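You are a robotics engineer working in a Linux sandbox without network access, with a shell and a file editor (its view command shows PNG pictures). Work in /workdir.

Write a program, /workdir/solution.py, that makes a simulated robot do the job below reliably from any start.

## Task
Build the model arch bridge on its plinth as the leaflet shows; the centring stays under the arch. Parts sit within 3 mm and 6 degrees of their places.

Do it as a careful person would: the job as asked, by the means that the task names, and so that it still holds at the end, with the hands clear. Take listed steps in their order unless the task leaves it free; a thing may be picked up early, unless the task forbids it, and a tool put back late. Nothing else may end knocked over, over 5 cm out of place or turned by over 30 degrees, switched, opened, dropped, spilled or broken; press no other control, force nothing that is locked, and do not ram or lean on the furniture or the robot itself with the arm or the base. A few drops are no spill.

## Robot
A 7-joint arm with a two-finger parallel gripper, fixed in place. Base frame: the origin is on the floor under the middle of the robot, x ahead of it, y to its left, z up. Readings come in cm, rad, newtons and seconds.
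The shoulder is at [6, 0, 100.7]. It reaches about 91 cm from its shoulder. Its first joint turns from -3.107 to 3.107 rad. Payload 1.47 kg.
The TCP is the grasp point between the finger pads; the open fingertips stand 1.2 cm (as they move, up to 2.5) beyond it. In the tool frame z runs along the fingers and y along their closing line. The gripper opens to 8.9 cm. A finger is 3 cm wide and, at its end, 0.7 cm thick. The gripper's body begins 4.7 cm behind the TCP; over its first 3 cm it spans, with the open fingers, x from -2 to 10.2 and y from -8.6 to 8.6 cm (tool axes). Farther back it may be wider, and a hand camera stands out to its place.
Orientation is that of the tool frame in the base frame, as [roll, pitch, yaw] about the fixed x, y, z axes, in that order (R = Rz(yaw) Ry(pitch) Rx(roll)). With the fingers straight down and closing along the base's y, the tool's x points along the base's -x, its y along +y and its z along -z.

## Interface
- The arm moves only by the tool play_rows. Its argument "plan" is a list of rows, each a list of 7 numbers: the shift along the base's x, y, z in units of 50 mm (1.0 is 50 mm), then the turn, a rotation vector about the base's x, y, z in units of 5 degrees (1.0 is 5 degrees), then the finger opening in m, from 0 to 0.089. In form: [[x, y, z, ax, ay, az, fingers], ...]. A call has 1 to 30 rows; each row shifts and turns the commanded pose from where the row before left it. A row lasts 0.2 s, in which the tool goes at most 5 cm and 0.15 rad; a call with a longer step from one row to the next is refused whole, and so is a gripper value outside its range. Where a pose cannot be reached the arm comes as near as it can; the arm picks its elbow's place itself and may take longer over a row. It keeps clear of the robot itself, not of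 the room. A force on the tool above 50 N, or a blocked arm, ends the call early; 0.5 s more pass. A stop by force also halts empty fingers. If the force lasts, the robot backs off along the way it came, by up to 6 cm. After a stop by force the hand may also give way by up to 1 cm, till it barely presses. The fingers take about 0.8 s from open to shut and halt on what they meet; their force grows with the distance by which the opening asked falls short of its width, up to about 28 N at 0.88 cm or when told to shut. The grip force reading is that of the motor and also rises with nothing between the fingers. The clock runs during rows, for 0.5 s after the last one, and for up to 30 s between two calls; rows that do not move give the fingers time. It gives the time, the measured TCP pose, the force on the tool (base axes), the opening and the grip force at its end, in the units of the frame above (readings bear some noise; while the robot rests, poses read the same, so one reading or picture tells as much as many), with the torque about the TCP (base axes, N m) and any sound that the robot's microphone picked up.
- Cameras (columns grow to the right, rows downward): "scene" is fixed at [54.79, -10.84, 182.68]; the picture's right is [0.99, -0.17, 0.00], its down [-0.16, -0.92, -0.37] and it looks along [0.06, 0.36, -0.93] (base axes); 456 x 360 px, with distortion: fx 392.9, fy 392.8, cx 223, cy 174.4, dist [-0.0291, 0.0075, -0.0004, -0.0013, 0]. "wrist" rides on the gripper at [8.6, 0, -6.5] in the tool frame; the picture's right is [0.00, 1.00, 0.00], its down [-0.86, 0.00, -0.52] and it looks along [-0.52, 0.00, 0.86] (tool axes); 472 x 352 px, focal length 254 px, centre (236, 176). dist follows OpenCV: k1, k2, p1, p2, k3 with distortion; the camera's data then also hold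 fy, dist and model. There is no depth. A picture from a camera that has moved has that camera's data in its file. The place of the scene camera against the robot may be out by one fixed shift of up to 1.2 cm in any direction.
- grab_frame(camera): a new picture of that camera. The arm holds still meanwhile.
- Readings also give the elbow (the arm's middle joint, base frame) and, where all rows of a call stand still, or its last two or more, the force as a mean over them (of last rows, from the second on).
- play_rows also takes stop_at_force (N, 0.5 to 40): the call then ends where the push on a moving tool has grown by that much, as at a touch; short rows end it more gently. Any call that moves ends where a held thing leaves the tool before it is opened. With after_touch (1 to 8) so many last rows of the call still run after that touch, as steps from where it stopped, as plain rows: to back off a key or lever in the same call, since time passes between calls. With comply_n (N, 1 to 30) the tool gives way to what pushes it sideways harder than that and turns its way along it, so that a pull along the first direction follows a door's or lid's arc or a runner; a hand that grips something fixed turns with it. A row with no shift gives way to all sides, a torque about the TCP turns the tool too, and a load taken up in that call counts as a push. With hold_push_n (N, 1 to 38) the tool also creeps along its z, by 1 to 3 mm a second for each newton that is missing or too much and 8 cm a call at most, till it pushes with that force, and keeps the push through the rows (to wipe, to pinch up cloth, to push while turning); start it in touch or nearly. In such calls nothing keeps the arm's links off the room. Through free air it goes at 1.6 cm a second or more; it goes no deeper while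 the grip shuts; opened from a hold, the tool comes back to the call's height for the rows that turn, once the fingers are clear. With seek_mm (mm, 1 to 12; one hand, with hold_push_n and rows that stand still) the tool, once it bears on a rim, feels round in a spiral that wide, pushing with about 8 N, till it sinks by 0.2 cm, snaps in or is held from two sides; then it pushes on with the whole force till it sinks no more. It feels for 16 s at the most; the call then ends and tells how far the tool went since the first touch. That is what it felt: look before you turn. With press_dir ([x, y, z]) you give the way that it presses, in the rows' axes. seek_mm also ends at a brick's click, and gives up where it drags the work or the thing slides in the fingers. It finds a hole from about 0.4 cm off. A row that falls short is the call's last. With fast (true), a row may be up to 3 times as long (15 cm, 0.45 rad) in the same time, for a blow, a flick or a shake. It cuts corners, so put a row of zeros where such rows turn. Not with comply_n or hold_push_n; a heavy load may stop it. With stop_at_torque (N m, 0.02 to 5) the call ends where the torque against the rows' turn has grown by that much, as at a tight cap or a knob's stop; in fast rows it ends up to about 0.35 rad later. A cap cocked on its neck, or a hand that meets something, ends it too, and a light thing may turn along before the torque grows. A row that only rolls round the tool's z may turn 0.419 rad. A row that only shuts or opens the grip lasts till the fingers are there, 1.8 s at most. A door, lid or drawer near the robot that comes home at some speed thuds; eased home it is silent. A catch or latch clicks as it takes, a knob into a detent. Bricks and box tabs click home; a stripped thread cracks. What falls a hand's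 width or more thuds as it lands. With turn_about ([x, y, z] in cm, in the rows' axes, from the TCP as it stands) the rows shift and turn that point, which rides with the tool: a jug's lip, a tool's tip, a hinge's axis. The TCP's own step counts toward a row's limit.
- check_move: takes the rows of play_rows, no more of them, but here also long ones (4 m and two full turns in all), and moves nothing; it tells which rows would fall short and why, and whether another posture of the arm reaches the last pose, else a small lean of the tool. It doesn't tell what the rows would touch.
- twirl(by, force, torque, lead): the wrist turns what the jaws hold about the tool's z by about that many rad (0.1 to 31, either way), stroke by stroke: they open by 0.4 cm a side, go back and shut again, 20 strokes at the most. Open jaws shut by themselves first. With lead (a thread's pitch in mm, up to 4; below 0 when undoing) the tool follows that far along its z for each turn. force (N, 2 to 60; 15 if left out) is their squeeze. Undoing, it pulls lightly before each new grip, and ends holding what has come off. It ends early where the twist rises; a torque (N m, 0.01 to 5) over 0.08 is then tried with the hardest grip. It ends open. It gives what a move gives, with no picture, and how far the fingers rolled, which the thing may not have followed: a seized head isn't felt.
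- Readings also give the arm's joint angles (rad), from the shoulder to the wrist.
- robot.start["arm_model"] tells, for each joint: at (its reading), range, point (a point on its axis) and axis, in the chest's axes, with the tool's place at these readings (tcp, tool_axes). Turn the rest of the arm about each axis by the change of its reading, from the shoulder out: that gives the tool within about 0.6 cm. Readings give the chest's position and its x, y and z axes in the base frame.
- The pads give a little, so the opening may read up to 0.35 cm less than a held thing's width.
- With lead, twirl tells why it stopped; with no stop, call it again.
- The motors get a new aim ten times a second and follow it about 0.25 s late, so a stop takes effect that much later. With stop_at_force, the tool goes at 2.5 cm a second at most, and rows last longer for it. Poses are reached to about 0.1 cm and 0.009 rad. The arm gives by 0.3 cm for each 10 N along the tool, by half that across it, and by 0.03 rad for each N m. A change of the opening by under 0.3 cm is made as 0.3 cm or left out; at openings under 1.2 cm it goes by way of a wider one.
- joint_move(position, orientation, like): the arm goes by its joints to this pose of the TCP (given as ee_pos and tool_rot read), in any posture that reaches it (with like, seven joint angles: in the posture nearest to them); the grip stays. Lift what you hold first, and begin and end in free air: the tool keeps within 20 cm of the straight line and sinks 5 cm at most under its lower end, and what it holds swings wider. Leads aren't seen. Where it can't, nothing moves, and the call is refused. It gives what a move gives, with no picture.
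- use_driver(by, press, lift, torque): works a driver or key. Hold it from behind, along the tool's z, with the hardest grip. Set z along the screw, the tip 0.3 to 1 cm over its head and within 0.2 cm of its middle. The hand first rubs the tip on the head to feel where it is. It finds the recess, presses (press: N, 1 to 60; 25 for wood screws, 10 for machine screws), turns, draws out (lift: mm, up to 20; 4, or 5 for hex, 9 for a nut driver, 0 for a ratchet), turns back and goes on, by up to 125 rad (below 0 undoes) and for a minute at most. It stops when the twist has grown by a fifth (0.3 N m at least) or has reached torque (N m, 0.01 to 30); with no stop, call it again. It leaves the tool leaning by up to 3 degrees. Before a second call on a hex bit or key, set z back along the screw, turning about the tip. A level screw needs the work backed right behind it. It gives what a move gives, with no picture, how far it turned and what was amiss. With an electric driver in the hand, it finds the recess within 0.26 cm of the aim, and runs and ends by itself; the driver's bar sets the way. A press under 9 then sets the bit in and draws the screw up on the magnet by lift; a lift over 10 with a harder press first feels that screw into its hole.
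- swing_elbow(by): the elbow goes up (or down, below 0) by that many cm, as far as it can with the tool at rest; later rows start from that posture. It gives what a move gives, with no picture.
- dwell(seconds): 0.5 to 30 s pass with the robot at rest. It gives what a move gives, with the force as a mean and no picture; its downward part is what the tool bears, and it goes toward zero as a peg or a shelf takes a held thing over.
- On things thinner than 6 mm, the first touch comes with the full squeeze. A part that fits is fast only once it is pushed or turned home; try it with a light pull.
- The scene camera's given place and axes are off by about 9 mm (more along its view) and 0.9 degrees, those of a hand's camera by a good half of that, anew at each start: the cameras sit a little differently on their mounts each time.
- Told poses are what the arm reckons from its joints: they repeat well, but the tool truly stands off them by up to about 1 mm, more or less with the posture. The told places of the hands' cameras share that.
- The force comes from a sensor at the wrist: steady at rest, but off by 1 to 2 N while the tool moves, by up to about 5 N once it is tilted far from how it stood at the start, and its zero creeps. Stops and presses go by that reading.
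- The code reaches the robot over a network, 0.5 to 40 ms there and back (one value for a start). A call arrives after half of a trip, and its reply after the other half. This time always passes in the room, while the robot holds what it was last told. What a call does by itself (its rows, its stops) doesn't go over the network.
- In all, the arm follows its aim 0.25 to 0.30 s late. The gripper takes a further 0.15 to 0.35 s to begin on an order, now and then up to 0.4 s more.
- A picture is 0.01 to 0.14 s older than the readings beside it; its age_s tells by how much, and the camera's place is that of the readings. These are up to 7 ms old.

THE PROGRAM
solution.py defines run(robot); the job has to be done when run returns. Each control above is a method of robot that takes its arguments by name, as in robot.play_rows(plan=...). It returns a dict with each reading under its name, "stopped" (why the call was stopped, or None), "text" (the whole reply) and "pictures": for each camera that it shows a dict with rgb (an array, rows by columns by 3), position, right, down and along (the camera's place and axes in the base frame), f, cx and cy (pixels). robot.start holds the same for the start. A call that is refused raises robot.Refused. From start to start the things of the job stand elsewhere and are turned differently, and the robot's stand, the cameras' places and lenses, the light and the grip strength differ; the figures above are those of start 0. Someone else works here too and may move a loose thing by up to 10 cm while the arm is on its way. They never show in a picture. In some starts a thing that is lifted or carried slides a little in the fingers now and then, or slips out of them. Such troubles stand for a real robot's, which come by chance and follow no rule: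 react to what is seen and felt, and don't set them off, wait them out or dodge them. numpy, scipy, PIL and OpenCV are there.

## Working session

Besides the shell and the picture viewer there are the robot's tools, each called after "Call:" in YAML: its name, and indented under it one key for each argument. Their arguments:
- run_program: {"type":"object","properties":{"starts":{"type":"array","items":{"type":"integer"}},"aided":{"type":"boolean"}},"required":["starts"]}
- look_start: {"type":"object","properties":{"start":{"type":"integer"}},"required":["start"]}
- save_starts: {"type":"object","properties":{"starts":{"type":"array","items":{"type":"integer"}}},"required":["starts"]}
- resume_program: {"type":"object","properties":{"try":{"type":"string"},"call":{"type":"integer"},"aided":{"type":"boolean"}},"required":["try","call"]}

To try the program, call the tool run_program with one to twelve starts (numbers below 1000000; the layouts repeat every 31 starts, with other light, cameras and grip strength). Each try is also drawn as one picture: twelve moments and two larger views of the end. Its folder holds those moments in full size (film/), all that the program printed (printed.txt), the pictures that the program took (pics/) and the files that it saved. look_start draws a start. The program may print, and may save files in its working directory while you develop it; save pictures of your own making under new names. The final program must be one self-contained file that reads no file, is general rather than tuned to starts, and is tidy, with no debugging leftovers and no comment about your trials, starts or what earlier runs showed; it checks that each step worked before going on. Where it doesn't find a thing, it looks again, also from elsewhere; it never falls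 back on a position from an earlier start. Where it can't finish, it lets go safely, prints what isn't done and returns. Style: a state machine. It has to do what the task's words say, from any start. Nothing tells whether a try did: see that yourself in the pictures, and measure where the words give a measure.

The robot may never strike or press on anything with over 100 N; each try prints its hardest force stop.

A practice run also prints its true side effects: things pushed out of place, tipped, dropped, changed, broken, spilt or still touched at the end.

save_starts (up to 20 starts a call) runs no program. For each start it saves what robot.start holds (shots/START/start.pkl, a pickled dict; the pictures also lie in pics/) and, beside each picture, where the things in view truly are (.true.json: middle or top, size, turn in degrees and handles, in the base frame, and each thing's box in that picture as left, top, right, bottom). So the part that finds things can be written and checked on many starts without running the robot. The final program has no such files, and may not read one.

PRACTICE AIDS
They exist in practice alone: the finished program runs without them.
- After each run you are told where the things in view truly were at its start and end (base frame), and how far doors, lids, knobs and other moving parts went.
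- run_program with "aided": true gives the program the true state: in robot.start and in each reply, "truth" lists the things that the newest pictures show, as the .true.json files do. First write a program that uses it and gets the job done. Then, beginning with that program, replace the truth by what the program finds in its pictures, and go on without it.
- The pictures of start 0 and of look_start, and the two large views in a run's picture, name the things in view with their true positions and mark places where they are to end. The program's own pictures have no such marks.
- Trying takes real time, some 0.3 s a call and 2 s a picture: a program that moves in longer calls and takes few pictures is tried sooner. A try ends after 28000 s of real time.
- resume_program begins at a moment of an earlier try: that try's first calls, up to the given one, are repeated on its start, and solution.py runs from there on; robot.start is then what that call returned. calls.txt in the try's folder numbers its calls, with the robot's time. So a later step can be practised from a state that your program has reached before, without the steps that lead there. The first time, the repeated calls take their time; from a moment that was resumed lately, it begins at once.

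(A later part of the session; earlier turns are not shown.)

```bash
cd /workdir; cat src/e_see.py src/f_find.py src/f_parts.py src/g_room.py
```

```text
# ---------------------------------------------------------------- measuring in the hand camera's pictures

CAMERA = pose((8.63, 0, -6.49), np.array([[0, 1, 0], [-0.8556, 0, -0.5177], [-0.5177, 0, 0.8556]]).T)
HUE_FIRST = np.float32([[0.5, 0.5, 0.5], [1.8, -1.8, 0], [0.7, 0.7, -1.4]]).T


def fingertip(opening):
    """How far the fingertips stand beyond the TCP; they swing on links."""
    return np.sqrt(5.5 ** 2 - (opening / 2 - 0.9) ** 2) - 3.0


@functools.lru_cache(maxsize=64)
def finger_solids(opening):
    tip, solids = fingertip(opening), []
    for side in (-1, 1):
        for x, (near, far), (back, front) in ((1.5, (0, 0.7), (4.5, 0)), (1.0, (0.5, 1.1), (4.5, 0.5)),
                                              (1.7, (0.3, 2.2), (6.5, 3.9)), (1.1, (0.5, 4.4), (9.5, 5.6))):
            solids.append(box((-x, x), (side * (opening / 2 + near), side * (opening / 2 + far)),
                              (tip - back, tip - front)))
    return solids


class Mount:
    """How the hand camera truly sits, as a correction to its told pose, and how well that is known."""

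    def __init__(self):
        self.correction = np.eye(4)
        self.certainty = np.diag(1 / np.repeat([0.5, 0.015], 3) ** 2)


class View:
    """One picture of the hand camera."""

    def __init__(self, picture, opening, mount):
        axes = np.array([picture["right"], picture["down"], picture["along"]], float).T
        self.told, self.mount = pose(picture["position"], turn(turn_vector(axes))), mount
        self.tool = self.told @ inverse(CAMERA)
        self.slack = np.zeros(6)
        self.focal, self.centre = picture["f"], np.array([picture["cx"] - 0.5, picture["cy"] - 0.5])
        self.colour = cv2.GaussianBlur(np.asarray(picture["rgb"], np.float32), (0, 0), 0.7)
        self.size = np.array(self.colour.shape[1::-1])
        self.slope_x, self.slope_y = cv2.Scharr(self.colour, -1, 1, 0) / 32, cv2.Scharr(self.colour, -1, 0, 1) / 32
        self.redness = np.log((self.colour[..., 0] + 8) / (self.colour[..., 1] + 8))
        self.fingers = Thing(plain("fingers", *finger_solids(opening)), self.tool)

    def edge_distances(self):
        """How far each pixel lies from an edge of each of eight directions, and lastly from any strong edge."""
        gx, gy = self.slope_x @ HUE_FIRST, self.slope_y @ HUE_FIRST
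        xx, xy, yy = (cv2.GaussianBlur(np.sum(a * b, 2), (0, 0), 0.8) for a, b in ((gx, gx), (gx, gy), (gy, gy)))
        angle, strength = np.arctan2(2 * xy, xx - yy) / 2, np.sqrt(np.hypot(xx - yy, 2 * xy))
        slopes = [(20 * strength * part).astype(np.int16) for part in (np.cos(angle), np.sin(angle))]
        maps = np.full((8,) + angle.shape, 99, np.float32)
        for least, handicap in ((3, 2.0), (7, 0.0)):
            edges = cv2.Canny(*slopes, 20 * least, 30 * least, L2gradient=True) > 0
            for k in range(8):
                along = edges & (np.abs(np.cos(angle - k * np.pi / 8)) < 0.3)
                maps[k] = np.minimum(maps[k], cv2.distanceTransform(np.uint8(~along), cv2.DIST_L2, 3) + handicap)
        return np.concatenate([maps, [cv2.distanceTransform(np.uint8(~edges), cv2.DIST_L2, 3)]])

    def uncovered(self, things):
        """A mask of the pixels that neither the fingers nor the things cover."""
        mask = np.zeros(self.redness.shape, np.uint8)
        mask[3:-3, 3:-3] = 1
        for thing in [self.fingers] + list(things):
            for solid in thing.shape.solids:
                outline = cv2.convexHull(self.project(apply(thing.at, solid.corners))[0].round().astype(np.int32))
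                cv2.fillConvexPoly(mask, outline, 0)
        return cv2.erode(mask, np.ones((5, 5), np.uint8))

    @property
    def camera(self):
        return nudged(self.told @ self.mount.correction, self.slack)

    @property
    def hand(self):
        """The tool's pose as the things in the picture place it."""
        return self.camera @ inverse(CAMERA @ self.mount.correction)

    def project(self, points):
        """Pixels and depths."""
        local = apply(inverse(self.camera), points)
        return local[..., :2] / np.maximum(local[..., 2:], 0.5) * self.focal + self.centre, local[..., 2]

    def shows(self, points, others=(), redness=None):
        """Whether the points lie in the picture, hidden neither by the fingers nor by the other things.

        Points of the given colour also show where they border on a part of another colour.
        """
        pixels, depths = self.project(points)
        eye = self.camera[:3, 3]
        shown = (depths > 3) & np.all((pixels > 4) & (pixels < self.size - 5), axis=-1)
        shown[shown] = ~self.fingers.hides(eye, points[shown], 0.15)
        for other in others:
            seam = redness is not None and other.shape in KIT and other.shape.redness != redness
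            shown[shown] = ~other.hides(eye, points[shown], -0.12 if seam else 0.05)
        return shown

    @staticmethod
    def read(image, pixels):
        flat = pixels.reshape(len(pixels), -1, 2).astype(np.float32)
        values = cv2.remap(image, flat, None, cv2.INTER_CUBIC, borderMode=cv2.BORDER_REPLICATE)
        return values.reshape(pixels.shape[:-1] + image.shape[2:])


class Marks:
    """Points on the edges of a thing that one view should show, each matched with the nearest edge that it does."""

    def __init__(self, thing, view, others, reach):
        shape, eye = thing.shape, view.camera[:3, 3]
        scale = view.focal / norm(thing.middle - eye)
        local, along, edge = shape.samples(5 / scale)
        points = apply(thing.at, local)
        towards = unit(apply(inverse(thing.at), eye) - local)
        wide_a = np.sum(shape.normal_a[edge] * towards, 1) * shape.width_a[edge] * scale
        wide_b = np.sum(shape.normal_b[edge] * towards, 1) * shape.width_b[edge] * scale
        sliver = ((wide_a > 0) & (wide_a < 2.5)) | ((wide_b > 0) & (wide_b < 2.5))
        pixels = view.project(points)[0]
        tangents = view.project(points + 0.01 * along @ thing.at[:3, :3].T)[0] - pixels
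        keep = (np.maximum(wide_a, wide_b) > 0) & ~(sliver & (np.minimum(wide_a, wide_b) > 0))
        keep &= (norm(tangents) > 0.003 * scale) & ~thing.hides(eye, points, -0.03)
        keep[keep] = view.shows(points[keep], [other for other in others if other is not thing], shape.redness)
        self.thing, self.view, self.local, self.pixels = thing, view, local[keep], pixels[keep]
        self.shares = (np.where(np.minimum(wide_a, wide_b) <= 0, 1, 0.5) * shape.weights[edge])[keep]
        tangents = unit(tangents[keep])
        self.normals = tangents[:, ::-1] * [1, -1]
        self.offsets, self.contrast = self.search(tangents, reach) if keep.any() else (np.zeros(0), np.zeros(0))
        self.weights = np.clip((self.contrast - 1.5) / 8, 0, 1) * np.where(sliver[keep], 0.3, 1)

    def search(self, tangents, reach):
        """How far along its normal each point finds an edge of the right direction, and that edge's contrast."""
        step = 0.5 if reach < 5 else 1.0
        offsets = np.arange(-reach - step, reach + 1.5 * step, step)
        grid = (self.pixels[:, None, None] + offsets[:, None, None] * self.normals[:, None, None]
                + np.array([-2.0, 0, 2.0])[:, None] * tangents[:, None, None])
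        gx, gy = View.read(self.view.slope_x, grid).mean(2), View.read(self.view.slope_y, grid).mean(2)
        across = norm(gx * self.normals[:, None, :1] + gy * self.normals[:, None, 1:])
        along = norm(gx * tangents[:, None, :1] + gy * tangents[:, None, 1:])
        before, peak, after = across[:, :-2], across[:, 1:-1], across[:, 2:]
        contrast = np.maximum(peak - 1.5 * along[:, 1:-1], 0) * (peak >= before) * (peak > after)
        rows = np.arange(len(peak))
        best = np.argmax(np.minimum(contrast, 25) * np.exp(-0.7 * (offsets[1:-1] / reach) ** 2), 1)
        before, peak, after = before[rows, best], peak[rows, best], after[rows, best]
        fine = np.clip(0.5 * (before - after) / np.minimum(before - 2 * peak + after, -1e-6), -0.5, 0.5)
        return offsets[1:-1][best] + step * fine, contrast[rows, best]

    def linearised(self):
        """The misses in pixels, and how they grow as the thing or the camera is nudged."""
        camera, points = self.view.camera, apply(self.thing.at, self.local)
        pixels, depths = self.view.project(points)
        slant = np.sum(self.normals * (pixels - self.view.centre), 1)
        rate = np.c_[self.normals * self.view.focal, -slant] / depths[:, None] @ camera[:3, :3].T
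        misses = np.sum((pixels - self.pixels) * self.normals, 1) - self.offsets
        return (misses, np.c_[rate, np.cross(points - self.thing.at[:3, 3], rate)],
                -np.c_[rate, np.cross(points - camera[:3, 3], rate)])


EDGE_NOISE = 0.7              # pixels, allowing for neighbouring marks that err alike
ARM_NOISE = np.repeat([0.04, 0.0015], 3)
FIXED = (1e-5, 1e-6)


def fit(things, views, others=(), reaches=(5, 3, 2, 1.5), spread=(2.0, 0.5), axes=np.eye(3), slack=None,
        calibrate=False):
    """Moves the things till their edges lie on those in the views.

    `spread` is how far (cm, rad) each is expected to be from where it starts, along and about `axes`.  With
    `slack` the single views may be out by that much, and with `calibrate` the camera's mount is fitted too.
    """
    mount, count = views[0].mount, 6 * len(things)
    first, first_mount, first_slack = [t.at for t in things], mount.correction, [view.slack for view in views]
    scaled = block_diag(axes, axes) / np.repeat(spread, 6 // len(spread))
    prior = block_diag(*[scaled @ scaled.T] * len(things), mount.certainty if calibrate else 1e12 * np.eye(6),
                       *[1e12 * np.eye(6) if slack is None else np.diag(slack ** -2.0)] * len(views))
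    for reach in reaches:
        marks = [(i, k, Marks(thing, view, list(things) + list(others), reach))
                 for i, thing in enumerate(things) for k, view in enumerate(views)]
        for softness in (reach, reach / 2, max(reach / 4, 0.4)):
            drift = np.concatenate([difference(a, thing.at) for a, thing in zip(first, things)]
                                   + [difference(np.eye(4), inverse(first_mount) @ mount.correction)]
                                   + [view.slack - a for a, view in zip(first_slack, views)])
            matrix, pull = prior.copy(), -prior @ drift
            for i, k, m in marks:
                misses, by_thing, by_camera = m.linearised()
                by_mount = (by_camera.reshape(-1, 2, 3) @ m.view.camera[:3, :3]).reshape(-1, 6)
                rates = np.c_[by_thing, by_mount, by_camera]
                weights = m.weights / (1 + (misses / softness) ** 2) / EDGE_NOISE ** 2
                at = np.r_[6 * i:6 * i + 6, count:count + 6, count + 6 + 6 * k:count + 12 + 6 * k]
                matrix[np.ix_(at, at)] += rates.T @ (rates * weights[:, None])
                pull[at] -= rates.T @ (weights * misses)
            steps = np.linalg.solve(matrix, pull).reshape(-1, 6)
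            for thing, step in zip(things, steps):
                thing.at = nudged(thing.at, step)
            if calibrate:
                mount.correction = mount.correction @ nudged(np.eye(4), steps[len(things)])
            for view, step in zip(views, steps[len(things) + 1:]):
                view.slack = view.slack + step


def agreement(thing, views, others=()):
    """The share of the thing's edges and colour that the views bear out, and how many marks that rests on."""
    found = total = count = 0.0
    core, coloured = apply(thing.at, thing.shape.core), [1.0]
    for view in views:
        shown = core[view.shows(core, [other for other in others if other is not thing])]
        columns, rows = view.project(shown)[0].round().astype(int).T
        coloured.extend(within(view.redness[rows, columns], thing.shape.redness))
        marks = Marks(thing, view, others, 2.0)
        found += marks.shares @ (np.clip((marks.contrast - 1) / 2.5, 0, 1) * np.exp(-(marks.offsets / 1.2) ** 2))
        total, count = total + marks.shares.sum(), count + len(marks.shares)
    return found / max(total, 1.0) * min(np.mean(coloured) + 0.1, 1.0), count


# ---------------------------------------------------------------- finding the board

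def board_template():
    """Points in the site frame, with the weight that green and that blue has at each."""
    rows = []
    for x in np.arange(-37.5, 38, 3):
        for y in np.arange(-20.5, 15, 2.9):
            on_board = BOARD_X[0] < x < BOARD_X[1] and BOARD_Y[0] < y < BOARD_Y[1]
            if abs(x) < 15 and abs(y) < 4.5:
                rows.append((x, y, RAIL, -1.5, 0))
            elif not (abs(x) < 17 and -16 < y < 6):
                rows.append((x, y, 0, 1 if on_board else -1, 0))
    for x in np.arange(-8.25, 9, 1.5):
        for y in (-5.8, -4.2, -3.0, -1.5, 1.5, 3.0, 4.2, 5.8):
            water = abs(x) < WATER_X and WATER_Y[0] < abs(y) < WATER_Y[1]
            rows.append((x, y, RAIL, 0, 3 if water else -1.5))
    return np.array(rows)


def guess_site(pictures, shoulder):
    """Where the green board with the blue river on its plinth fits the pictures best, and how well (0 to 1)."""
    template, random = board_template(), np.random.default_rng(0)
    cameras, seeds = [], []
    for picture in pictures:
        lens = np.array([[picture["f"], 0, picture["cx"]], [0, picture["f"], picture["cy"]], [0, 0, 1]])
        image = cv2.undistort(np.asarray(picture["rgb"]), lens, np.array(picture.get("dist", np.zeros(5)), float))
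        red, green, blue = np.log(cv2.GaussianBlur(image.astype(np.float32), (0, 0), 1) + 12).transpose(2, 0, 1)
        is_blue = np.clip((blue - red - 0.15) / 0.1, 0, 1) * np.clip((blue - green + 0.1) / 0.1, 0, 1)
        is_green = np.clip((green - red - 0.03) / 0.1, 0, 1) * np.clip((green - blue) / 0.05, 0, 1) * (1 - is_blue)
        maps = cv2.GaussianBlur(np.dstack([is_green, is_blue]), (0, 0), 1.5)
        maps[[0, -1]] = maps[:, [0, -1]] = 0
        matrix = lens @ np.array([picture["right"], picture["down"], picture["along"]])
        cameras.append((maps, matrix, np.asarray(picture["position"])))
        chance = (is_green + 10 * is_blue + 1e-6).ravel().astype(float)
        rows, columns = np.divmod(random.choice(len(chance), 6000, p=chance / chance.sum()), image.shape[1])
        rays = np.c_[columns, rows, np.ones(len(rows))] @ np.linalg.inv(matrix).T
        drop = shoulder[2] + random.uniform(-40, 0, len(rays)) - picture["position"][2]
        places = picture["position"] + rays * (drop / np.minimum(rays[:, 2], -1e-3))[:, None]
        away = np.arctan2(places[:, 1] - shoulder[1], places[:, 0] - shoulder[0])
        seeds.append(np.c_[places, away - np.pi / 2 + random.uniform(-1.2, 1.2, len(rays))])
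    guesses = np.vstack(seeds)
    guesses = guesses[norm(guesses[:, :3] - shoulder) < 110]
    if not len(guesses):
        return np.eye(4), 0.0
    for spread in 4 * 0.75 ** np.arange(14):
        points = template[:, :3] @ about_z(guesses[:, 3]).transpose(0, 2, 1) + guesses[:, None, :3]
        scores = np.zeros(len(guesses))
        for maps, matrix, eye in cameras:
            pixels = (points - eye) @ matrix.T
            at = np.clip(pixels[..., :2] / np.maximum(pixels[..., 2:], 1), 0, np.array(maps.shape[1::-1]) - 1)
            scores += np.sum(maps[at[..., 1].astype(int), at[..., 0].astype(int)] * template[:, 3:], axis=(1, 2))
        best = guesses[np.argsort(-scores)[:60]]
        parents = np.repeat(best, 30, 0)
        noise = random.normal(size=(len(parents), 5)) * spread
        guesses = np.vstack([best, parents + noise[:, :4] * [0.6, 0.6, 0.3, 0.025]
                             + noise[:, 4:] * np.c_[unit(parents[:, :3] - cameras[-1][2]), np.zeros(len(parents))]])
    full = np.maximum(template[:, 3:], 0).sum() * len(cameras)
    return pose(best[0, :3], about_z(best[0, 3])), scores.max() / full



# ---------------------------------------------------------------- finding the parts

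SURE = 0.64                   # the agreement from which a part counts as seen
LIKELY = 0.55                 # the same, at a place where it is expected


def same_place(a, b, tolerance=0.3):
    """Whether two things of one shape take up the same room."""
    ours, theirs = apply(a.at, a.shape.corners), apply(b.at, b.shape.corners)
    return norm(ours[:, None] - theirs).min(1).max() < tolerance


class Ground:
    """A map of the heights on which a part may lie, in the site frame."""
    CORNER, CELLS, STEP = np.array([-56.0, -26.0]), np.array([448, 240]), 0.25

    def __init__(self, site, things):
        grid = self.CORNER + self.STEP * (np.moveaxis(np.indices(self.CELLS), 0, -1) + 0.5)
        self.heights = np.full(self.CELLS, -99.0)
        for thing in things:
            at = inverse(site) @ thing.at
            for solid in thing.shape.solids:
                corners = apply(at, solid.corners)[:, :2]
                under = np.all(within(grid, (corners.min(0), corners.max(0))), axis=-1)
                normals = solid.normals @ at[:3, :3].T
                rise = np.where(np.abs(normals[:, 2]) < 1e-6, 1e-6, normals[:, 2])
                cuts = -(grid[under] @ normals[:, :2].T + solid.offsets - normals @ at[:3, 3]) / rise
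                top, bottom = cuts[:, rise > 0].min(1), cuts[:, rise < 0].max(1)
                self.heights[under] = np.maximum(self.heights[under], np.where(top > bottom, top, -99))
        self.heights = cv2.erode(self.heights, np.ones((3, 3), np.uint8))

    def height(self, points):
        cells = np.clip(((points[..., :2] - self.CORNER) / self.STEP).astype(int), 0, self.CELLS - 1)
        return self.heights[cells[..., 0], cells[..., 1]]

    def lay(self, shape, middles, rotations):
        """The poses at which the shape, with its middle over these places, comes to bear."""
        local = np.vstack([shape.corners, shape.samples(shape.radius / 2)[0]]) - shape.middle
        points = local @ rotations.transpose(0, 2, 1)
        points[..., :2] += middles[:, None, :2]
        places = np.c_[middles[:, :2], np.max(self.height(points) - points[..., 2], axis=1)]
        return poses(places - rotations @ shape.middle, rotations)


def likeness(shape, guesses, views, masks, blur):
    """For each guessed pose, how well edges (to within `blur` cm) and colour in the views bear it out."""
    local, along, edge = shape.samples(0.5)
    shares = np.cumsum(shape.weights[edge])
    pick = np.searchsorted(shares, (np.arange(count := min(int(12 * shape.radius), 60)) + 0.5) / count * shares[-1])
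    local, along, edge = np.float32(local[pick]), np.float32(along[pick]), edge[pick]
    points = np.vstack([local, np.float32(shape.core)])
    found, total, coloured, shown = np.zeros((4, len(guesses)))
    for view, mask in zip(views, masks):
        pixels, depths = view.project(guesses[:, :3, 3] + guesses[:, :3, :3] @ shape.middle)
        rows = np.flatnonzero((depths > shape.radius) & np.all(within(pixels, (0, view.size)), axis=1))
        seen = np.float32(inverse(view.camera) @ guesses[rows])
        x, y, z = ((seen[:, k, :3] @ points.T) + seen[:, k, 3:] for k in range(3))
        x, y = x / z, y / z
        at = (np.clip(y * view.focal + view.centre[1] + 0.5, 0, view.size[1] - 1).astype(np.int32) * view.size[0]
              + np.clip(x * view.focal + view.centre[0] + 0.5, 0, view.size[0] - 1).astype(np.int32))
        n, free = len(local), mask.ravel()[at]
        coloured[rows] += np.sum(free[:, n:] * within(view.redness.ravel()[at[:, n:]], shape.redness), 1)
        shown[rows] += free[:, n:].sum(1)
        eyes = -np.einsum("nij,ni->nj", seen[:, :3, :3], seen[:, :3, 3])
        a, b = (eyes @ np.float32(m[edge].T) > np.sum(m[edge] * local, 1) for m in (shape.normal_a, shape.normal_b))
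        weights = free[:, :n] * ((a | b) - np.float32(0.5) * (a & b))
        dx, dy, dz = (seen[:, k, :3] @ along.T for k in range(3))
        way = (np.arctan2(dy - y[:, :n] * dz, dx - x[:, :n] * dz) * (8 / np.pi) + 8.5).astype(np.int32) % 8
        gaps = view.edge_distances.ravel()[way * mask.size + at[:, :n]] * z[:, :n] / (view.focal * blur)
        found[rows] += np.sum(weights / (1 + gaps * gaps), 1)
        total[rows] += weights.sum(1)
    return found / (total + 0.25 * len(local)) * (coloured / (shown + 1)) ** 2


def leaders(scores, groups, each):
    """The indices of the best `each` of every group, the best first."""
    order = np.lexsort((-scores, groups))
    order = order[np.arange(len(order)) - np.searchsorted(groups[order], groups[order]) < each]
    return order[np.argsort(-scores[order])]


def guess_poses(shape, views, masks, site, ground, places, random):
    """Likely poses of the shape with its middle near the places, by a search that narrows round the best."""
    rests = shape.resting_turns()
    rests = np.concatenate([rests, [np.eye(3)] * 3])

    def fresh(around, spread, count):
        leans = random.normal(size=(count, 3)) * random.choice([0, 0, 0.3], size=(count, 1))
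        turns = turn(leans) @ about_z(random.uniform(0, 2 * np.pi, count)) @ random.choice(rests, count)
        return random.choice(around, count) + spread * random.normal(size=(count, 3)), turns

    middles, rotations = fresh(places, 0.3, int(np.clip(len(places) * 4 * shape.radius, 4000, 25000)))
    for step, kept in enumerate((400, 300, 250, 200, 150, 120, 100, 80, 60, 60)):
        blur = 0.45 * shape.radius ** 0.4 * 0.85 ** step
        guesses = site @ ground.lay(shape, middles, rotations)
        scores = np.concatenate([likeness(shape, guesses[k:k + 2000], views, masks, blur)
                                 for k in range(0, len(guesses), 2000)])
        facing = np.argmax(np.c_[rotations[:, 2], -rotations[:, 2]], 1)
        groups = np.c_[np.round(middles[:, :2] / 3), facing, np.abs(rotations[:, 0, :2]).argmax(1)] @ [1e4, 100, 2, 1]
        best, winners = leaders(scores, groups, 3)[:kept], guesses[leaders(scores, groups, 1)[:16]]
        parents = np.repeat(best, 8)
        noise = random.normal(size=(len(parents), 6)) * blur * random.uniform(0.2, 1, (len(parents), 1))
        noise[:, 3:5] *= random.integers(2, size=(len(parents), 1))
        noise[:, 3:] *= 1.3 / shape.radius
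        new_middles, new_rotations = fresh(middles[best[:kept // 4]], shape.radius / 6, 5000 if step < 3 else 1)
        middles = np.vstack([middles[best], middles[parents] + noise[:, :3], new_middles])
        rotations = np.vstack([rotations[best], turn(noise[:, 3:]) @ rotations[parents], new_rotations])
    return winners


def overlap(a, b):
    """How deep either thing's edges lie inside the other."""
    return -min(one.distance(apply(other.at, np.vstack([other.shape.samples(0.8)[0], other.shape.core]))).min()
                for one, other in ((a, b), (b, a)))


def find_parts(shape, count, views, site, fixtures, known, region, hints=(), seed=0):
    """Up to `count` things of that shape, other than the known ones, in the region (x, y) or at the hinted poses."""
    ground, masks = Ground(site, fixtures + known), [view.uncovered(known) for view in views]
    places = np.array([(x, y, 0.0) for x in np.arange(*region[0]) for y in np.arange(*region[1])])
    places[:, 2] = ground.height(places) + (0.5 if shape is ROADWAY else 1.3)
    votes = np.zeros((2, len(places)))
    for view, mask in zip(views, masks):
        pixels, depths = view.project(apply(site, places))
        columns, rows = np.clip(pixels, 0, view.size - 1).astype(int).T
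        near_edge = view.edge_distances[-1, rows, columns] * depths / view.focal < 2.4
        votes += mask[rows, columns] * [within(view.redness[rows, columns], shape.redness) & near_edge, depths > 0]
    off_leaflet = LEAFLET.solids[0].distance(places * [1, 1, 0]) > 1
    places = places[(votes[0] > 0.7 * votes[1]) & (votes[1] > 1) & off_leaflet]
    guesses = guess_poses(shape, views, masks, site, ground, places, np.random.default_rng(seed)) if len(places) else []
    rivals, found = [], []
    for guess, least in [(hint, LIKELY) for hint in hints] + [(guess, SURE) for guess in guesses]:
        thing = Thing(shape, guess)
        showing = [view for view in views if view.shows(apply(guess, shape.core), known).mean() > 0.4]
        if len(showing) > 1 and not any(same_place(thing, rival, 0.15) for _, rival in rivals):
            fit([thing], showing, known, reaches=(3, 2, 1.5), spread=(0.5, 0.2))
            score = agreement(thing, showing, known)[0]
            if score > least:
                rivals.append((score, thing))
    log("rivals", shape.name, len(places), [round(r[0], 2) for r in sorted(rivals, key=lambda r: -r[0])][:8])
    for _, thing in sorted(rivals, key=lambda rival: -rival[0]):
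        if len(found) < count and all(overlap(thing, other) < 0.4 for other in fixtures + known + found):
            found.append(thing)
    return found


def guess_plinth(old, views):
    """Likely poses of the plinth round its old one."""
    x, y, yaw = np.mgrid[-12:12.1:0.8, -12:12.1:0.8, -40:41:4].reshape(3, -1)
    guesses, masks = old @ poses(np.c_[x, y, 0 * x], about_z(yaw * DEG)), [view.uncovered([]) for view in views]
    return list(guesses[np.argsort(-likeness(PLINTH, guesses, views, masks, 0.5))[:5]])

# ---------------------------------------------------------------- keeping clear

OPEN = 8.9
BODY = [Solid([(x * a, y * b, z) for a, b, z in ((2.3, 5.0, -4.6), (3.7, 4.9, -15)) for x in (-1, 1) for y in (-1, 1)]),
        Solid([(x, y, z) for x, z in ((9.5, -6.3), (7.2, -7.5), (8.4, -9.8), (10.8, -8.6)) for y in (-1.3, 1.3)]),
        Solid([(x, y, z) for x, z in ((7.6, -8.3), (3.2, -11.0), (3.6, -12.3), (8.3, -9.4)) for y in (-0.6, 0.6)]),
        box((-5.7, -3.0), (-2, 2), (-11.7, -8.0)),
        box((-3.7, 3.7), (-5.0, 5.0), (-18, -15))]


def hand_solids(opening, held=None):
    """The hand's solids in the tool frame, each with the gap to keep; `held` is a Thing posed in that frame."""
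    fingers = finger_solids(opening)
    solids = [(s, 0.0 if i % 4 < 3 else 0.2) for i, s in enumerate(fingers)] + [(s, 0.3) for s in BODY]
    if held is not None:
        solids += [(Solid(apply(held.at, s.corners)), 0.0) for s in held.shape.solids]
    return solids


def clearance(tools, solids, obstacles, enough=3.0):
    """For each tool pose, the least room between the tool's solids and the obstacles, up to `enough`."""
    tools = np.reshape(tools, (-1, 4, 4))
    room = np.full(len(tools), enough, float)
    middles, radii = np.array([s.middle for s, _ in solids]), np.array([s.radius + gap for s, gap in solids])
    for thing in obstacles:
        local = inverse(thing.at) @ tools
        axes, places = local[:, :3, :3], local[:, :3, 3]
        centres = middles @ axes.transpose(0, 2, 1) + places[:, None]
        for fixed in thing.shape.solids:
            near = fixed.distance(centres) - radii < room[:, None]
            for k in np.flatnonzero(near.any(0)):
                (solid, gap), rows = solids[k], np.flatnonzero(near[:, k] & (room > -0.5))
                ours = solid.corners @ axes[rows].transpose(0, 2, 1) + places[rows, None]
                theirs = (fixed.corners - places[rows, None]) @ axes[rows]
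                apart = np.maximum(((ours @ fixed.normals.T).min(1) + fixed.offsets).max(1),
                                   ((theirs @ solid.normals.T).min(1) + solid.offsets).max(1))
                room[rows] = np.minimum(room[rows], apart - gap)
    return room


def arm_clearance(kinematics, postures, obstacles):
    """For each posture, the least room between the obstacles and the links from the elbow to the flange."""
    tools, elbows, wrists = kinematics.forward(postures)
    axis = [tools[:, :3, 3] - back * tools[:, :3, 2] for back in (20, 25)]
    centres = np.stack([elbows + part * (wrists - elbows) for part in (0, 0.3, 0.55, 0.8, 1)] + axis, 1)
    radii = np.array([7.5, 7.5, 7.5, 7.5, 7.0, 4.6, 5.0])
    return np.min([(thing.distance(centres) - radii).min(1) for thing in obstacles], axis=0, initial=99.0)
```

```bash
cd /workdir; cat src/h_arm.py src/i_grips.py
```

```text
# ---------------------------------------------------------------- moving the arm

class Trouble(Exception):
    """A step has not worked."""


class NoWay(Trouble):
    """The arm can't get somewhere."""


class Arm:
    """The robot's controls, with the commanded pose kept in `aim`."""

    def __init__(self, robot):
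        self.robot, self.kinematics, self.mount = robot, Kinematics(robot.start), Mount()
        self.reading, self.opening = robot.start, OPEN
        self.aim = self.measured
        self.held = self.last_picture = None

    @property
    def measured(self):
        return pose(self.reading["ee_pos"], Rotation.from_euler("xyz", self.reading["tool_rot"]).as_matrix())

    @property
    def joints(self):
        return np.array(self.reading["joint angles"], float)

    @property
    def width(self):
        return self.reading["grip_width"]

    @property
    def force(self):
        return np.array(self.reading["ft_force"], float)

    @property
    def moment(self):
        return np.array(self.reading["moment"], float)

    def note(self, reply, aim):
        """Takes in a reply; true if the move has come to its aim."""
        self.reading = reply
        miss = difference(self.measured, aim)
        arrived = not reply["stopped"] and norm(miss[:3]) < 0.35 and norm(miss[3:]) < 0.03
        self.aim = aim if arrived else self.measured
        if not arrived: log("  not arrived", reply["stopped"], miss)
        return arrived

    def slide(self, goal, speed=8.0, touch=None):
        """Goes straight to the pose at that many cm a second, or till the push has grown by `touch` N."""
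        step = difference(self.aim, goal)
        count = int(min(max(norm(step[:3]) / (0.2 * speed), norm(step[3:]) / 0.1), 29)) + 1
        row = [float(v) for v in np.r_[step[:3] / 5, step[3:] / (5 * DEG)] / count] + [self.opening / 100]
        guard = {} if touch is None else {"stop_at_force": touch}
        return self.note(self.robot.play_rows(plan=[row] * count, **guard), goal)

    def set_fingers(self, *openings):
        """Goes through the openings, the last of which is kept."""
        self.opening = float(min(openings[-1], OPEN))
        plan = [[0.0] * 6 + [float(min(opening, OPEN)) / 100] for opening in openings]
        self.note(self.robot.play_rows(plan=plan + plan[-1:]), self.aim)

    def rest(self):
        self.note(self.robot.dwell(seconds=0.5), self.aim)

    def picture(self):
        self.rest()
        self.last_picture = self.robot.grab_frame(camera="wrist")["pictures"]["wrist"]
        view = View(self.last_picture, self.width, self.mount)
        log("picture", view)
        return view

    def room(self, postures, thing):
        """For each posture, the room between the thing and the arm with what it holds."""
        tools, solids = self.kinematics.forward(postures)[0], hand_solids(self.width, self.held)
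        if thing.shape is BRINK:
            return thing.distance(tools[:, :3] @ np.r_[self.held.middle, 1])
        return np.minimum(clearance(tools, solids, [thing]), arm_clearance(self.kinematics, postures, [thing]))

    def path_is_free(self, first, last, obstacles, wanted):
        """Whether the path by the joints keeps that far from all things, or near its ends as far as they do."""
        part = np.linspace(0, 1, int(np.abs(last - first).max() / 0.025) + 4)
        postures = first + part[:, None] * (last - first)
        tools = self.kinematics.forward(postures)[0]
        places = tools[:, :3, 3]
        line = unit(places[-1] - places[0])
        nearest = places[0] + np.clip((places - places[0]) @ line, 0, norm(places[-1] - places[0]))[:, None] * line
        if norm(places - nearest).max() > 16 or places[:, 2].min() < places[[0, -1], 2].min() - 3.5:
            return False
        gone = np.r_[0, np.cumsum(norm(np.diff(places, axis=0)) + 10 * norm(np.diff(tools[:, :3, 0], axis=0)))]
        growth = 0.15 * np.maximum(np.array([gone, gone[-1] - gone]) - 3, 0) - 0.1
        rooms = (self.room(postures, thing) for thing in obstacles)
        return all(np.all(room >= np.minimum(np.min(room[[0, -1], None] + growth, axis=0), wanted)) for room in rooms)

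    def stops(self, last, obstacles, wanted):
        """The present posture, the last one, and free ones in between: higher up, and nearer to the robot."""
        postures, ends = [self.joints, last], self.kinematics.forward([self.joints, last])[0][:, :3, 3]
        for part in np.linspace(0, 1, 7):
            near, place = self.joints + part * (last - self.joints), ends[0] + part * (ends[1] - ends[0])
            places = [place + rise * Z + inwards * (self.kinematics.shoulder - place) * (X + Y)
                      for rise in (0, 3, 6, 10, 14, 19, 25, 32) for inwards in (0, 0.1, 0.2, 0.32)]
            tools = poses(places, [self.kinematics.forward(near)[0][0, :3, :3]] * len(places))
            angles, strains = self.kinematics.best(tools, near, 2.0)
            postures += list(angles[strains < np.inf])
        postures = np.array(postures)
        for thing in obstacles:
            room, apart = self.room(postures, thing), norm(postures[:, None] - postures[:2])
            postures = postures[room >= np.minimum(np.min(room[:2] + apart, axis=1) - 0.1, wanted)]
        return postures

    def route(self, last, obstacles, wanted):
        """The postures that lead on a free way to the last one, or None; each leg is only checked once it is needed."""
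        if self.path_is_free(self.joints, last, obstacles, wanted):
            return [last]
        stops = self.stops(last, obstacles, wanted)
        places = self.kinematics.forward(stops)[0][:, :3, 3]
        lengths = (norm(stops[:, None] - stops) + norm(places[:, None] - places) / 20) ** 2 + 0.3

        @functools.lru_cache(maxsize=None)
        def free(a, b):
            return self.path_is_free(stops[a], stops[b], obstacles, wanted)

        for _ in range(80):
            before, way = dijkstra(lengths, indices=0, return_predecessors=True)[1], [1]
            while way[0] > 0:
                way.insert(0, before[way[0]])
            if way[0] < 0:
                break
            blocked = [leg for leg in zip(way, way[1:]) if not free(*leg)]
            if not blocked:
                short = [0]
                while short[-1] != 1:
                    short.append(next(stop for stop in way[::-1] if free(short[-1], stop)))
                return list(stops[short[1:]])
            lengths[tuple(np.transpose(blocked))] = np.inf
        return None

    def withdraw(self, obstacles, height):
        """Rises straight by the freest way till the hand and what it holds are above that height."""
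        solids = hand_solids(self.width, self.held)
        rise = height - min(apply(self.aim, solid.corners)[:, 2].min() for solid, _ in solids)
        if rise < 0.3:
            return
        inwards, back = unit((self.kinematics.shoulder - self.aim[:3, 3]) * [1, 1, 0]), -self.aim[:3, 2]
        ways = np.array([Z + a * back + b * inwards for b in (0, 0.3, 0.8) for a in (0, 1, 4)])
        shifts = rise * ways / ways[:, 2:]
        ends = poses(self.aim[:3, 3] + shifts, np.tile(self.aim[:3, :3], (len(shifts), 1, 1)))
        room = np.array([np.sum(clearance([shifted(self.aim, part * shift) for part in np.linspace(0.1, 1, 10)],
                                          solids, obstacles, 0.5)) for shift in shifts])
        cost = self.kinematics.best(ends)[1] / 20 + norm(shifts) / (20 * rise) - room
        if cost.min() == np.inf or not self.slide(ends[np.argmin(cost)], speed=2.5, touch=8):
            raise Trouble("the hand can't be drawn clear")

    def travel(self, goal, obstacles, like=None):
        """Goes by the joints to the pose, round the obstacles, ending in a posture like the one given."""
        near, pull = (self.joints, 0.08) if like is None else (like, 3.0)
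        postures, strain = self.kinematics.best(goal, near, pull)
        if strain[0] == np.inf:
            raise NoWay("a pose is out of reach")
        brinks = [Thing(BRINK, thing.at) for thing in obstacles if thing.shape is BOARD and self.held]
        route = (self.route(postures[0], obstacles + brinks, 1.5) or self.route(postures[0], obstacles + brinks, 0.7)
                 or self.route(postures[0], obstacles, 0.5))
        if not route:
            raise NoWay("no free way for the arm")
        if len(route) > 1: log("  route", len(route))
        for angles in route:
            self.swing(angles)

    def swing(self, angles, halvings=3):
        """One move by the joints; where it is refused, the same path is gone in halves."""
        stop = self.kinematics.forward(angles)[0][0]
        try:
            reply = self.robot.joint_move(
                position=[float(v) for v in stop[:3, 3]], like=[float(v) for v in angles],
                orientation=[float(v) for v in Rotation.from_matrix(stop[:3, :3]).as_euler("xyz")])
        except self.robot.Refused as refusal:
            log("  refused", halvings, self.joints, angles)
            if not halvings:
                raise NoWay(f"the arm refused a move ({refusal})")
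            self.swing((self.joints + angles) / 2, halvings - 1)
            return self.swing(angles, halvings - 1)
        if not self.note(reply, stop) and reply["stopped"]:
            raise Trouble(f"the arm was stopped ({reply['stopped']})")

    def look(self, target, distance, yaw, tilt, obstacles):
        """A picture of the target from the free viewpoint that comes nearest to the wish."""
        wishes = np.array([(a, b, c, d) for a in np.arange(-180, 180, 20) * DEG for b in np.arange(-45, 46, 15) * DEG
                           for c in (-0.35, 0, 0.35) for d in (1, 1.2, 1.5) if -35 * DEG < tilt + b < 65 * DEG])
        axes = about_z(yaw + wishes[:, 0]) @ about_y(-tilt - wishes[:, 1]) @ hand_turn(0)
        rays = np.einsum("nij,nj->ni", axes @ CAMERA[:3, :3], unit(np.outer(wishes[:, 2], X) - 0.1 * Y + Z))
        eyes = target - distance * wishes[:, 3:] * rays
        tools = poses(eyes - axes @ CAMERA[:3, 3], axes)
        postures, strain = self.kinematics.best(tools, self.joints)
        wish = hand_turn(yaw, tilt) @ CAMERA[:3, :3] @ unit(Z - 0.1 * Y)
        cost = (3 * norm(rays - wish) + 0.4 * np.abs(wishes[:, 0]) + np.abs(wishes[:, 2]) + 2 * wishes[:, 3]
                + 0.5 * strain + 0.05 * np.abs(postures - self.joints).max(1))
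        cost[clearance(tools, hand_solids(self.width, self.held), obstacles) < 2.5] = np.inf
        cost[arm_clearance(self.kinematics, postures, obstacles) < 2.5] = np.inf
        for thing in obstacles:
            if thing.distance(target) > 1:
                cost += 2 * thing.hides(target, eyes)
        for k in np.argsort(cost)[:6]:
            if cost[k] < np.inf:
                try:
                    self.travel(tools[k], obstacles)
                    return self.picture()
                except NoWay:
                    continue
        raise NoWay("no viewpoint can be reached")


# ---------------------------------------------------------------- choosing grips

SPARES = (1.8, 1.0)           # how much wider than a part the fingers open
STAND_OFF = 5.0               # the way in and out along the fingers
PAD = np.array([(x, 0, -z) for x in np.arange(-1.25, 1.3, 0.5) for z in np.arange(0.25, 3.3, 0.5)])


class Grips:
    """Ways to hold a part: tool poses in its frame, with the width gripped, the middle of the contact and a cost."""

    def __init__(self, tools, widths, contacts, kinds, costs):
        self.tools, self.widths, self.contacts, self.kinds, self.costs = tools, widths, contacts, kinds, costs

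    def columns(self):
        return self.tools, self.widths, self.contacts, self.kinds, self.costs

    def __getitem__(self, rows):
        return Grips(*(column[rows] for column in self.columns()))


def grips_across(shape, closing, width, through, penalty, least_area=3.2):
    """The grips that close along an axis, on faces `width` apart and evenly about the point `through`."""
    side = unit(np.cross(closing, Z if abs(closing[2]) < 0.9 else Y))
    angles = np.arange(36) * 10 * DEG
    axes = turn(np.outer(angles, closing)) @ np.array([side, closing, np.cross(side, closing)]).T
    step, reach = (0.35, 2.8) if shape.radius < 4 else (0.6, 6.6)
    offsets = np.array([(x, 0, z) for x in np.arange(-reach, reach + 0.1, step) for z in np.arange(-reach, 3.1, step)])
    kinds = np.repeat(np.arange(len(axes)), len(offsets))
    tips = (through + offsets @ axes.transpose(0, 2, 1)).reshape(-1, 3)
    pads = tips[:, None] + PAD @ axes[kinds].transpose(0, 2, 1)
    bearing = np.min([np.clip(0.5 - shape.distance(pads + way * (width / 2 - 0.2) * closing) / 0.4, 0, 1)
                      for way in (-1, 1)], axis=0)
    areas, centres = 0.25 * bearing.sum(1), bearing @ PAD / (bearing.sum(1)[:, None] + 1e-9)
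    rows = np.flatnonzero((areas > least_area) & (np.abs(centres[:, 0]) < 0.7) & (centres[:, 2] < -0.6))
    axes, tips, kinds = axes[kinds[rows]], tips[rows], kinds[rows]
    tools = poses(tips - fingertip(width) * axes[:, :, 2], axes)
    contacts = tips + np.einsum("nij,nj->ni", axes, centres[rows])
    costs = penalty + 2.5 * np.maximum(1 - areas[rows] / 7, 0) + 0.3 * np.abs(centres[rows, 0])
    both = Grips(np.concatenate([tools, tools @ pose(rotation=about_z(np.pi))]), np.full(2 * len(rows), width),
                 np.tile(contacts, (2, 1)), np.r_[kinds, kinds + 36], np.tile(costs, 2))
    room = np.min([clearance(both.tools @ pose(-back * Z), hand_solids(width + SPARES[1]), [Thing(shape, np.eye(4))])
                   for back in (-0.3, 2, 4)], axis=0)
    return both[room > 0.15]


@functools.lru_cache(maxsize=None)
def grips_for(shape):
    """All grips on a shape; those across its front and back come cheapest."""
    pairs = [(Y, 2 * HALF, shape.middle, 0.0)]
    size = np.ptp(shape.corners, axis=0)
    if shape is PIER:
        column = shape.solids[0]
        pairs += [(X, np.ptp(column.corners[:, 0]), column.middle + 2 * Z, 0.2), (X, size[0], 1.4 * Z, 1.0),
                  (X, size[0], 1.4 * Z, 7.0, 1.0)]
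    else:
        pairs.append((Z, size[2], shape.middle, 0.5, 1.0 if shape is ROADWAY else 3.2))
    if shape in (STONE, KEYSTONE):
        pairs.append((X, size[0], shape.middle, 2.0, 1.5))
    sets = [grips_across(shape, *pair) for pair in pairs]
    for k, grips in enumerate(sets):
        grips.kinds += 100 * k
    grips = Grips(*map(np.concatenate, zip(*(grips.columns() for grips in sets))))
    if shape is ROADWAY:
        grips.costs += 3.0 * ~shows_a_hole(grips.tools)
    elif shape in (STONE, KEYSTONE):
        grips.costs += 0.6 * ~shows_two_faces(shape.solids[0], grips.tools)
    return grips


def shows_two_faces(solid, tools):
    """Whether the hand camera sees two faces of the solid in these grips, and so can tell how it is turned."""
    eyes = (tools @ CAMERA)[:, :3, 3]
    return np.sum(eyes @ solid.normals.T + solid.offsets > 0.12 * norm(eyes - solid.middle)[:, None], axis=1) > 1


def shows_a_hole(tools):
    """Whether the hand camera looks steeply down on one of the roadway's holes in these grips."""
    cameras = tools @ CAMERA
    rays = unit(np.array([[-PEG_X, 0, 0.7], [PEG_X, 0, 0.7]]) - cameras[:, None, :3, 3])
    return np.any((np.sum(rays * cameras[:, None, :3, 2], 2) > np.cos(27 * DEG)) & (rays[..., 2] < -0.8), axis=1)


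def access(kinematics, shape, at, grips, obstacles, least=0.15):
    """The cost (inf if it can't be done) of taking or leaving a part at a pose by each grip, and the opening for it.

    The shut hand goes straight up and down, the open one along its fingers.  `at` may be one pose for each grip.
    """
    tools = at @ grips.tools
    levers = np.einsum("...ij,...j->...i", at[..., :2, :3], grips.contacts - shape.balance)
    tilts = np.arccos(np.clip(-tools[:, 2, 2], -1, 1))
    costs = np.where(tilts < 82 * DEG, tilts ** 2 + shape.volume * norm(levers) / 700, np.inf) + grips.costs / 2
    openings = grips.widths.copy()

    def room_along(rows, opening, steps):
        room = np.ones(len(rows))
        for step in steps:
            left = room > least
            room[left] = np.minimum(room[left], clearance(step(tools[rows[left]]), hand_solids(opening), obstacles, 1))
        return np.where(room > least, 4 * np.maximum(0.65 - room, 0) ** 2 + 0.3 * (1 - room), np.inf)

    rising = [functools.partial(shifted, shift=rise * Z) for rise in (0, 1, 3)]
    backing = [lambda t, back=back: t @ pose(-back * Z) for back in (0, 1.5, 3, STAND_OFF)]
    for width in np.unique(grips.widths):
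        rows = np.flatnonzero((grips.widths == width) & (costs < np.inf))
        costs[rows] += room_along(rows, width, rising)
        rows = rows[costs[rows] < np.inf]
        options = [room_along(rows, width + spare, backing) + 0.8 * k for k, spare in enumerate(SPARES)]
        costs[rows] += np.min(options, axis=0)
        openings[rows] += np.take(SPARES, np.argmin(options, axis=0))
    for step in (rising[0], rising[-1], backing[-1]):
        rows = np.flatnonzero(costs < np.inf)
        postures, strains = kinematics.best(step(tools[rows]))
        costs[rows] += np.where(arm_clearance(kinematics, postures, obstacles) > 0.8, strains / 5, np.inf)
    return costs, openings
```

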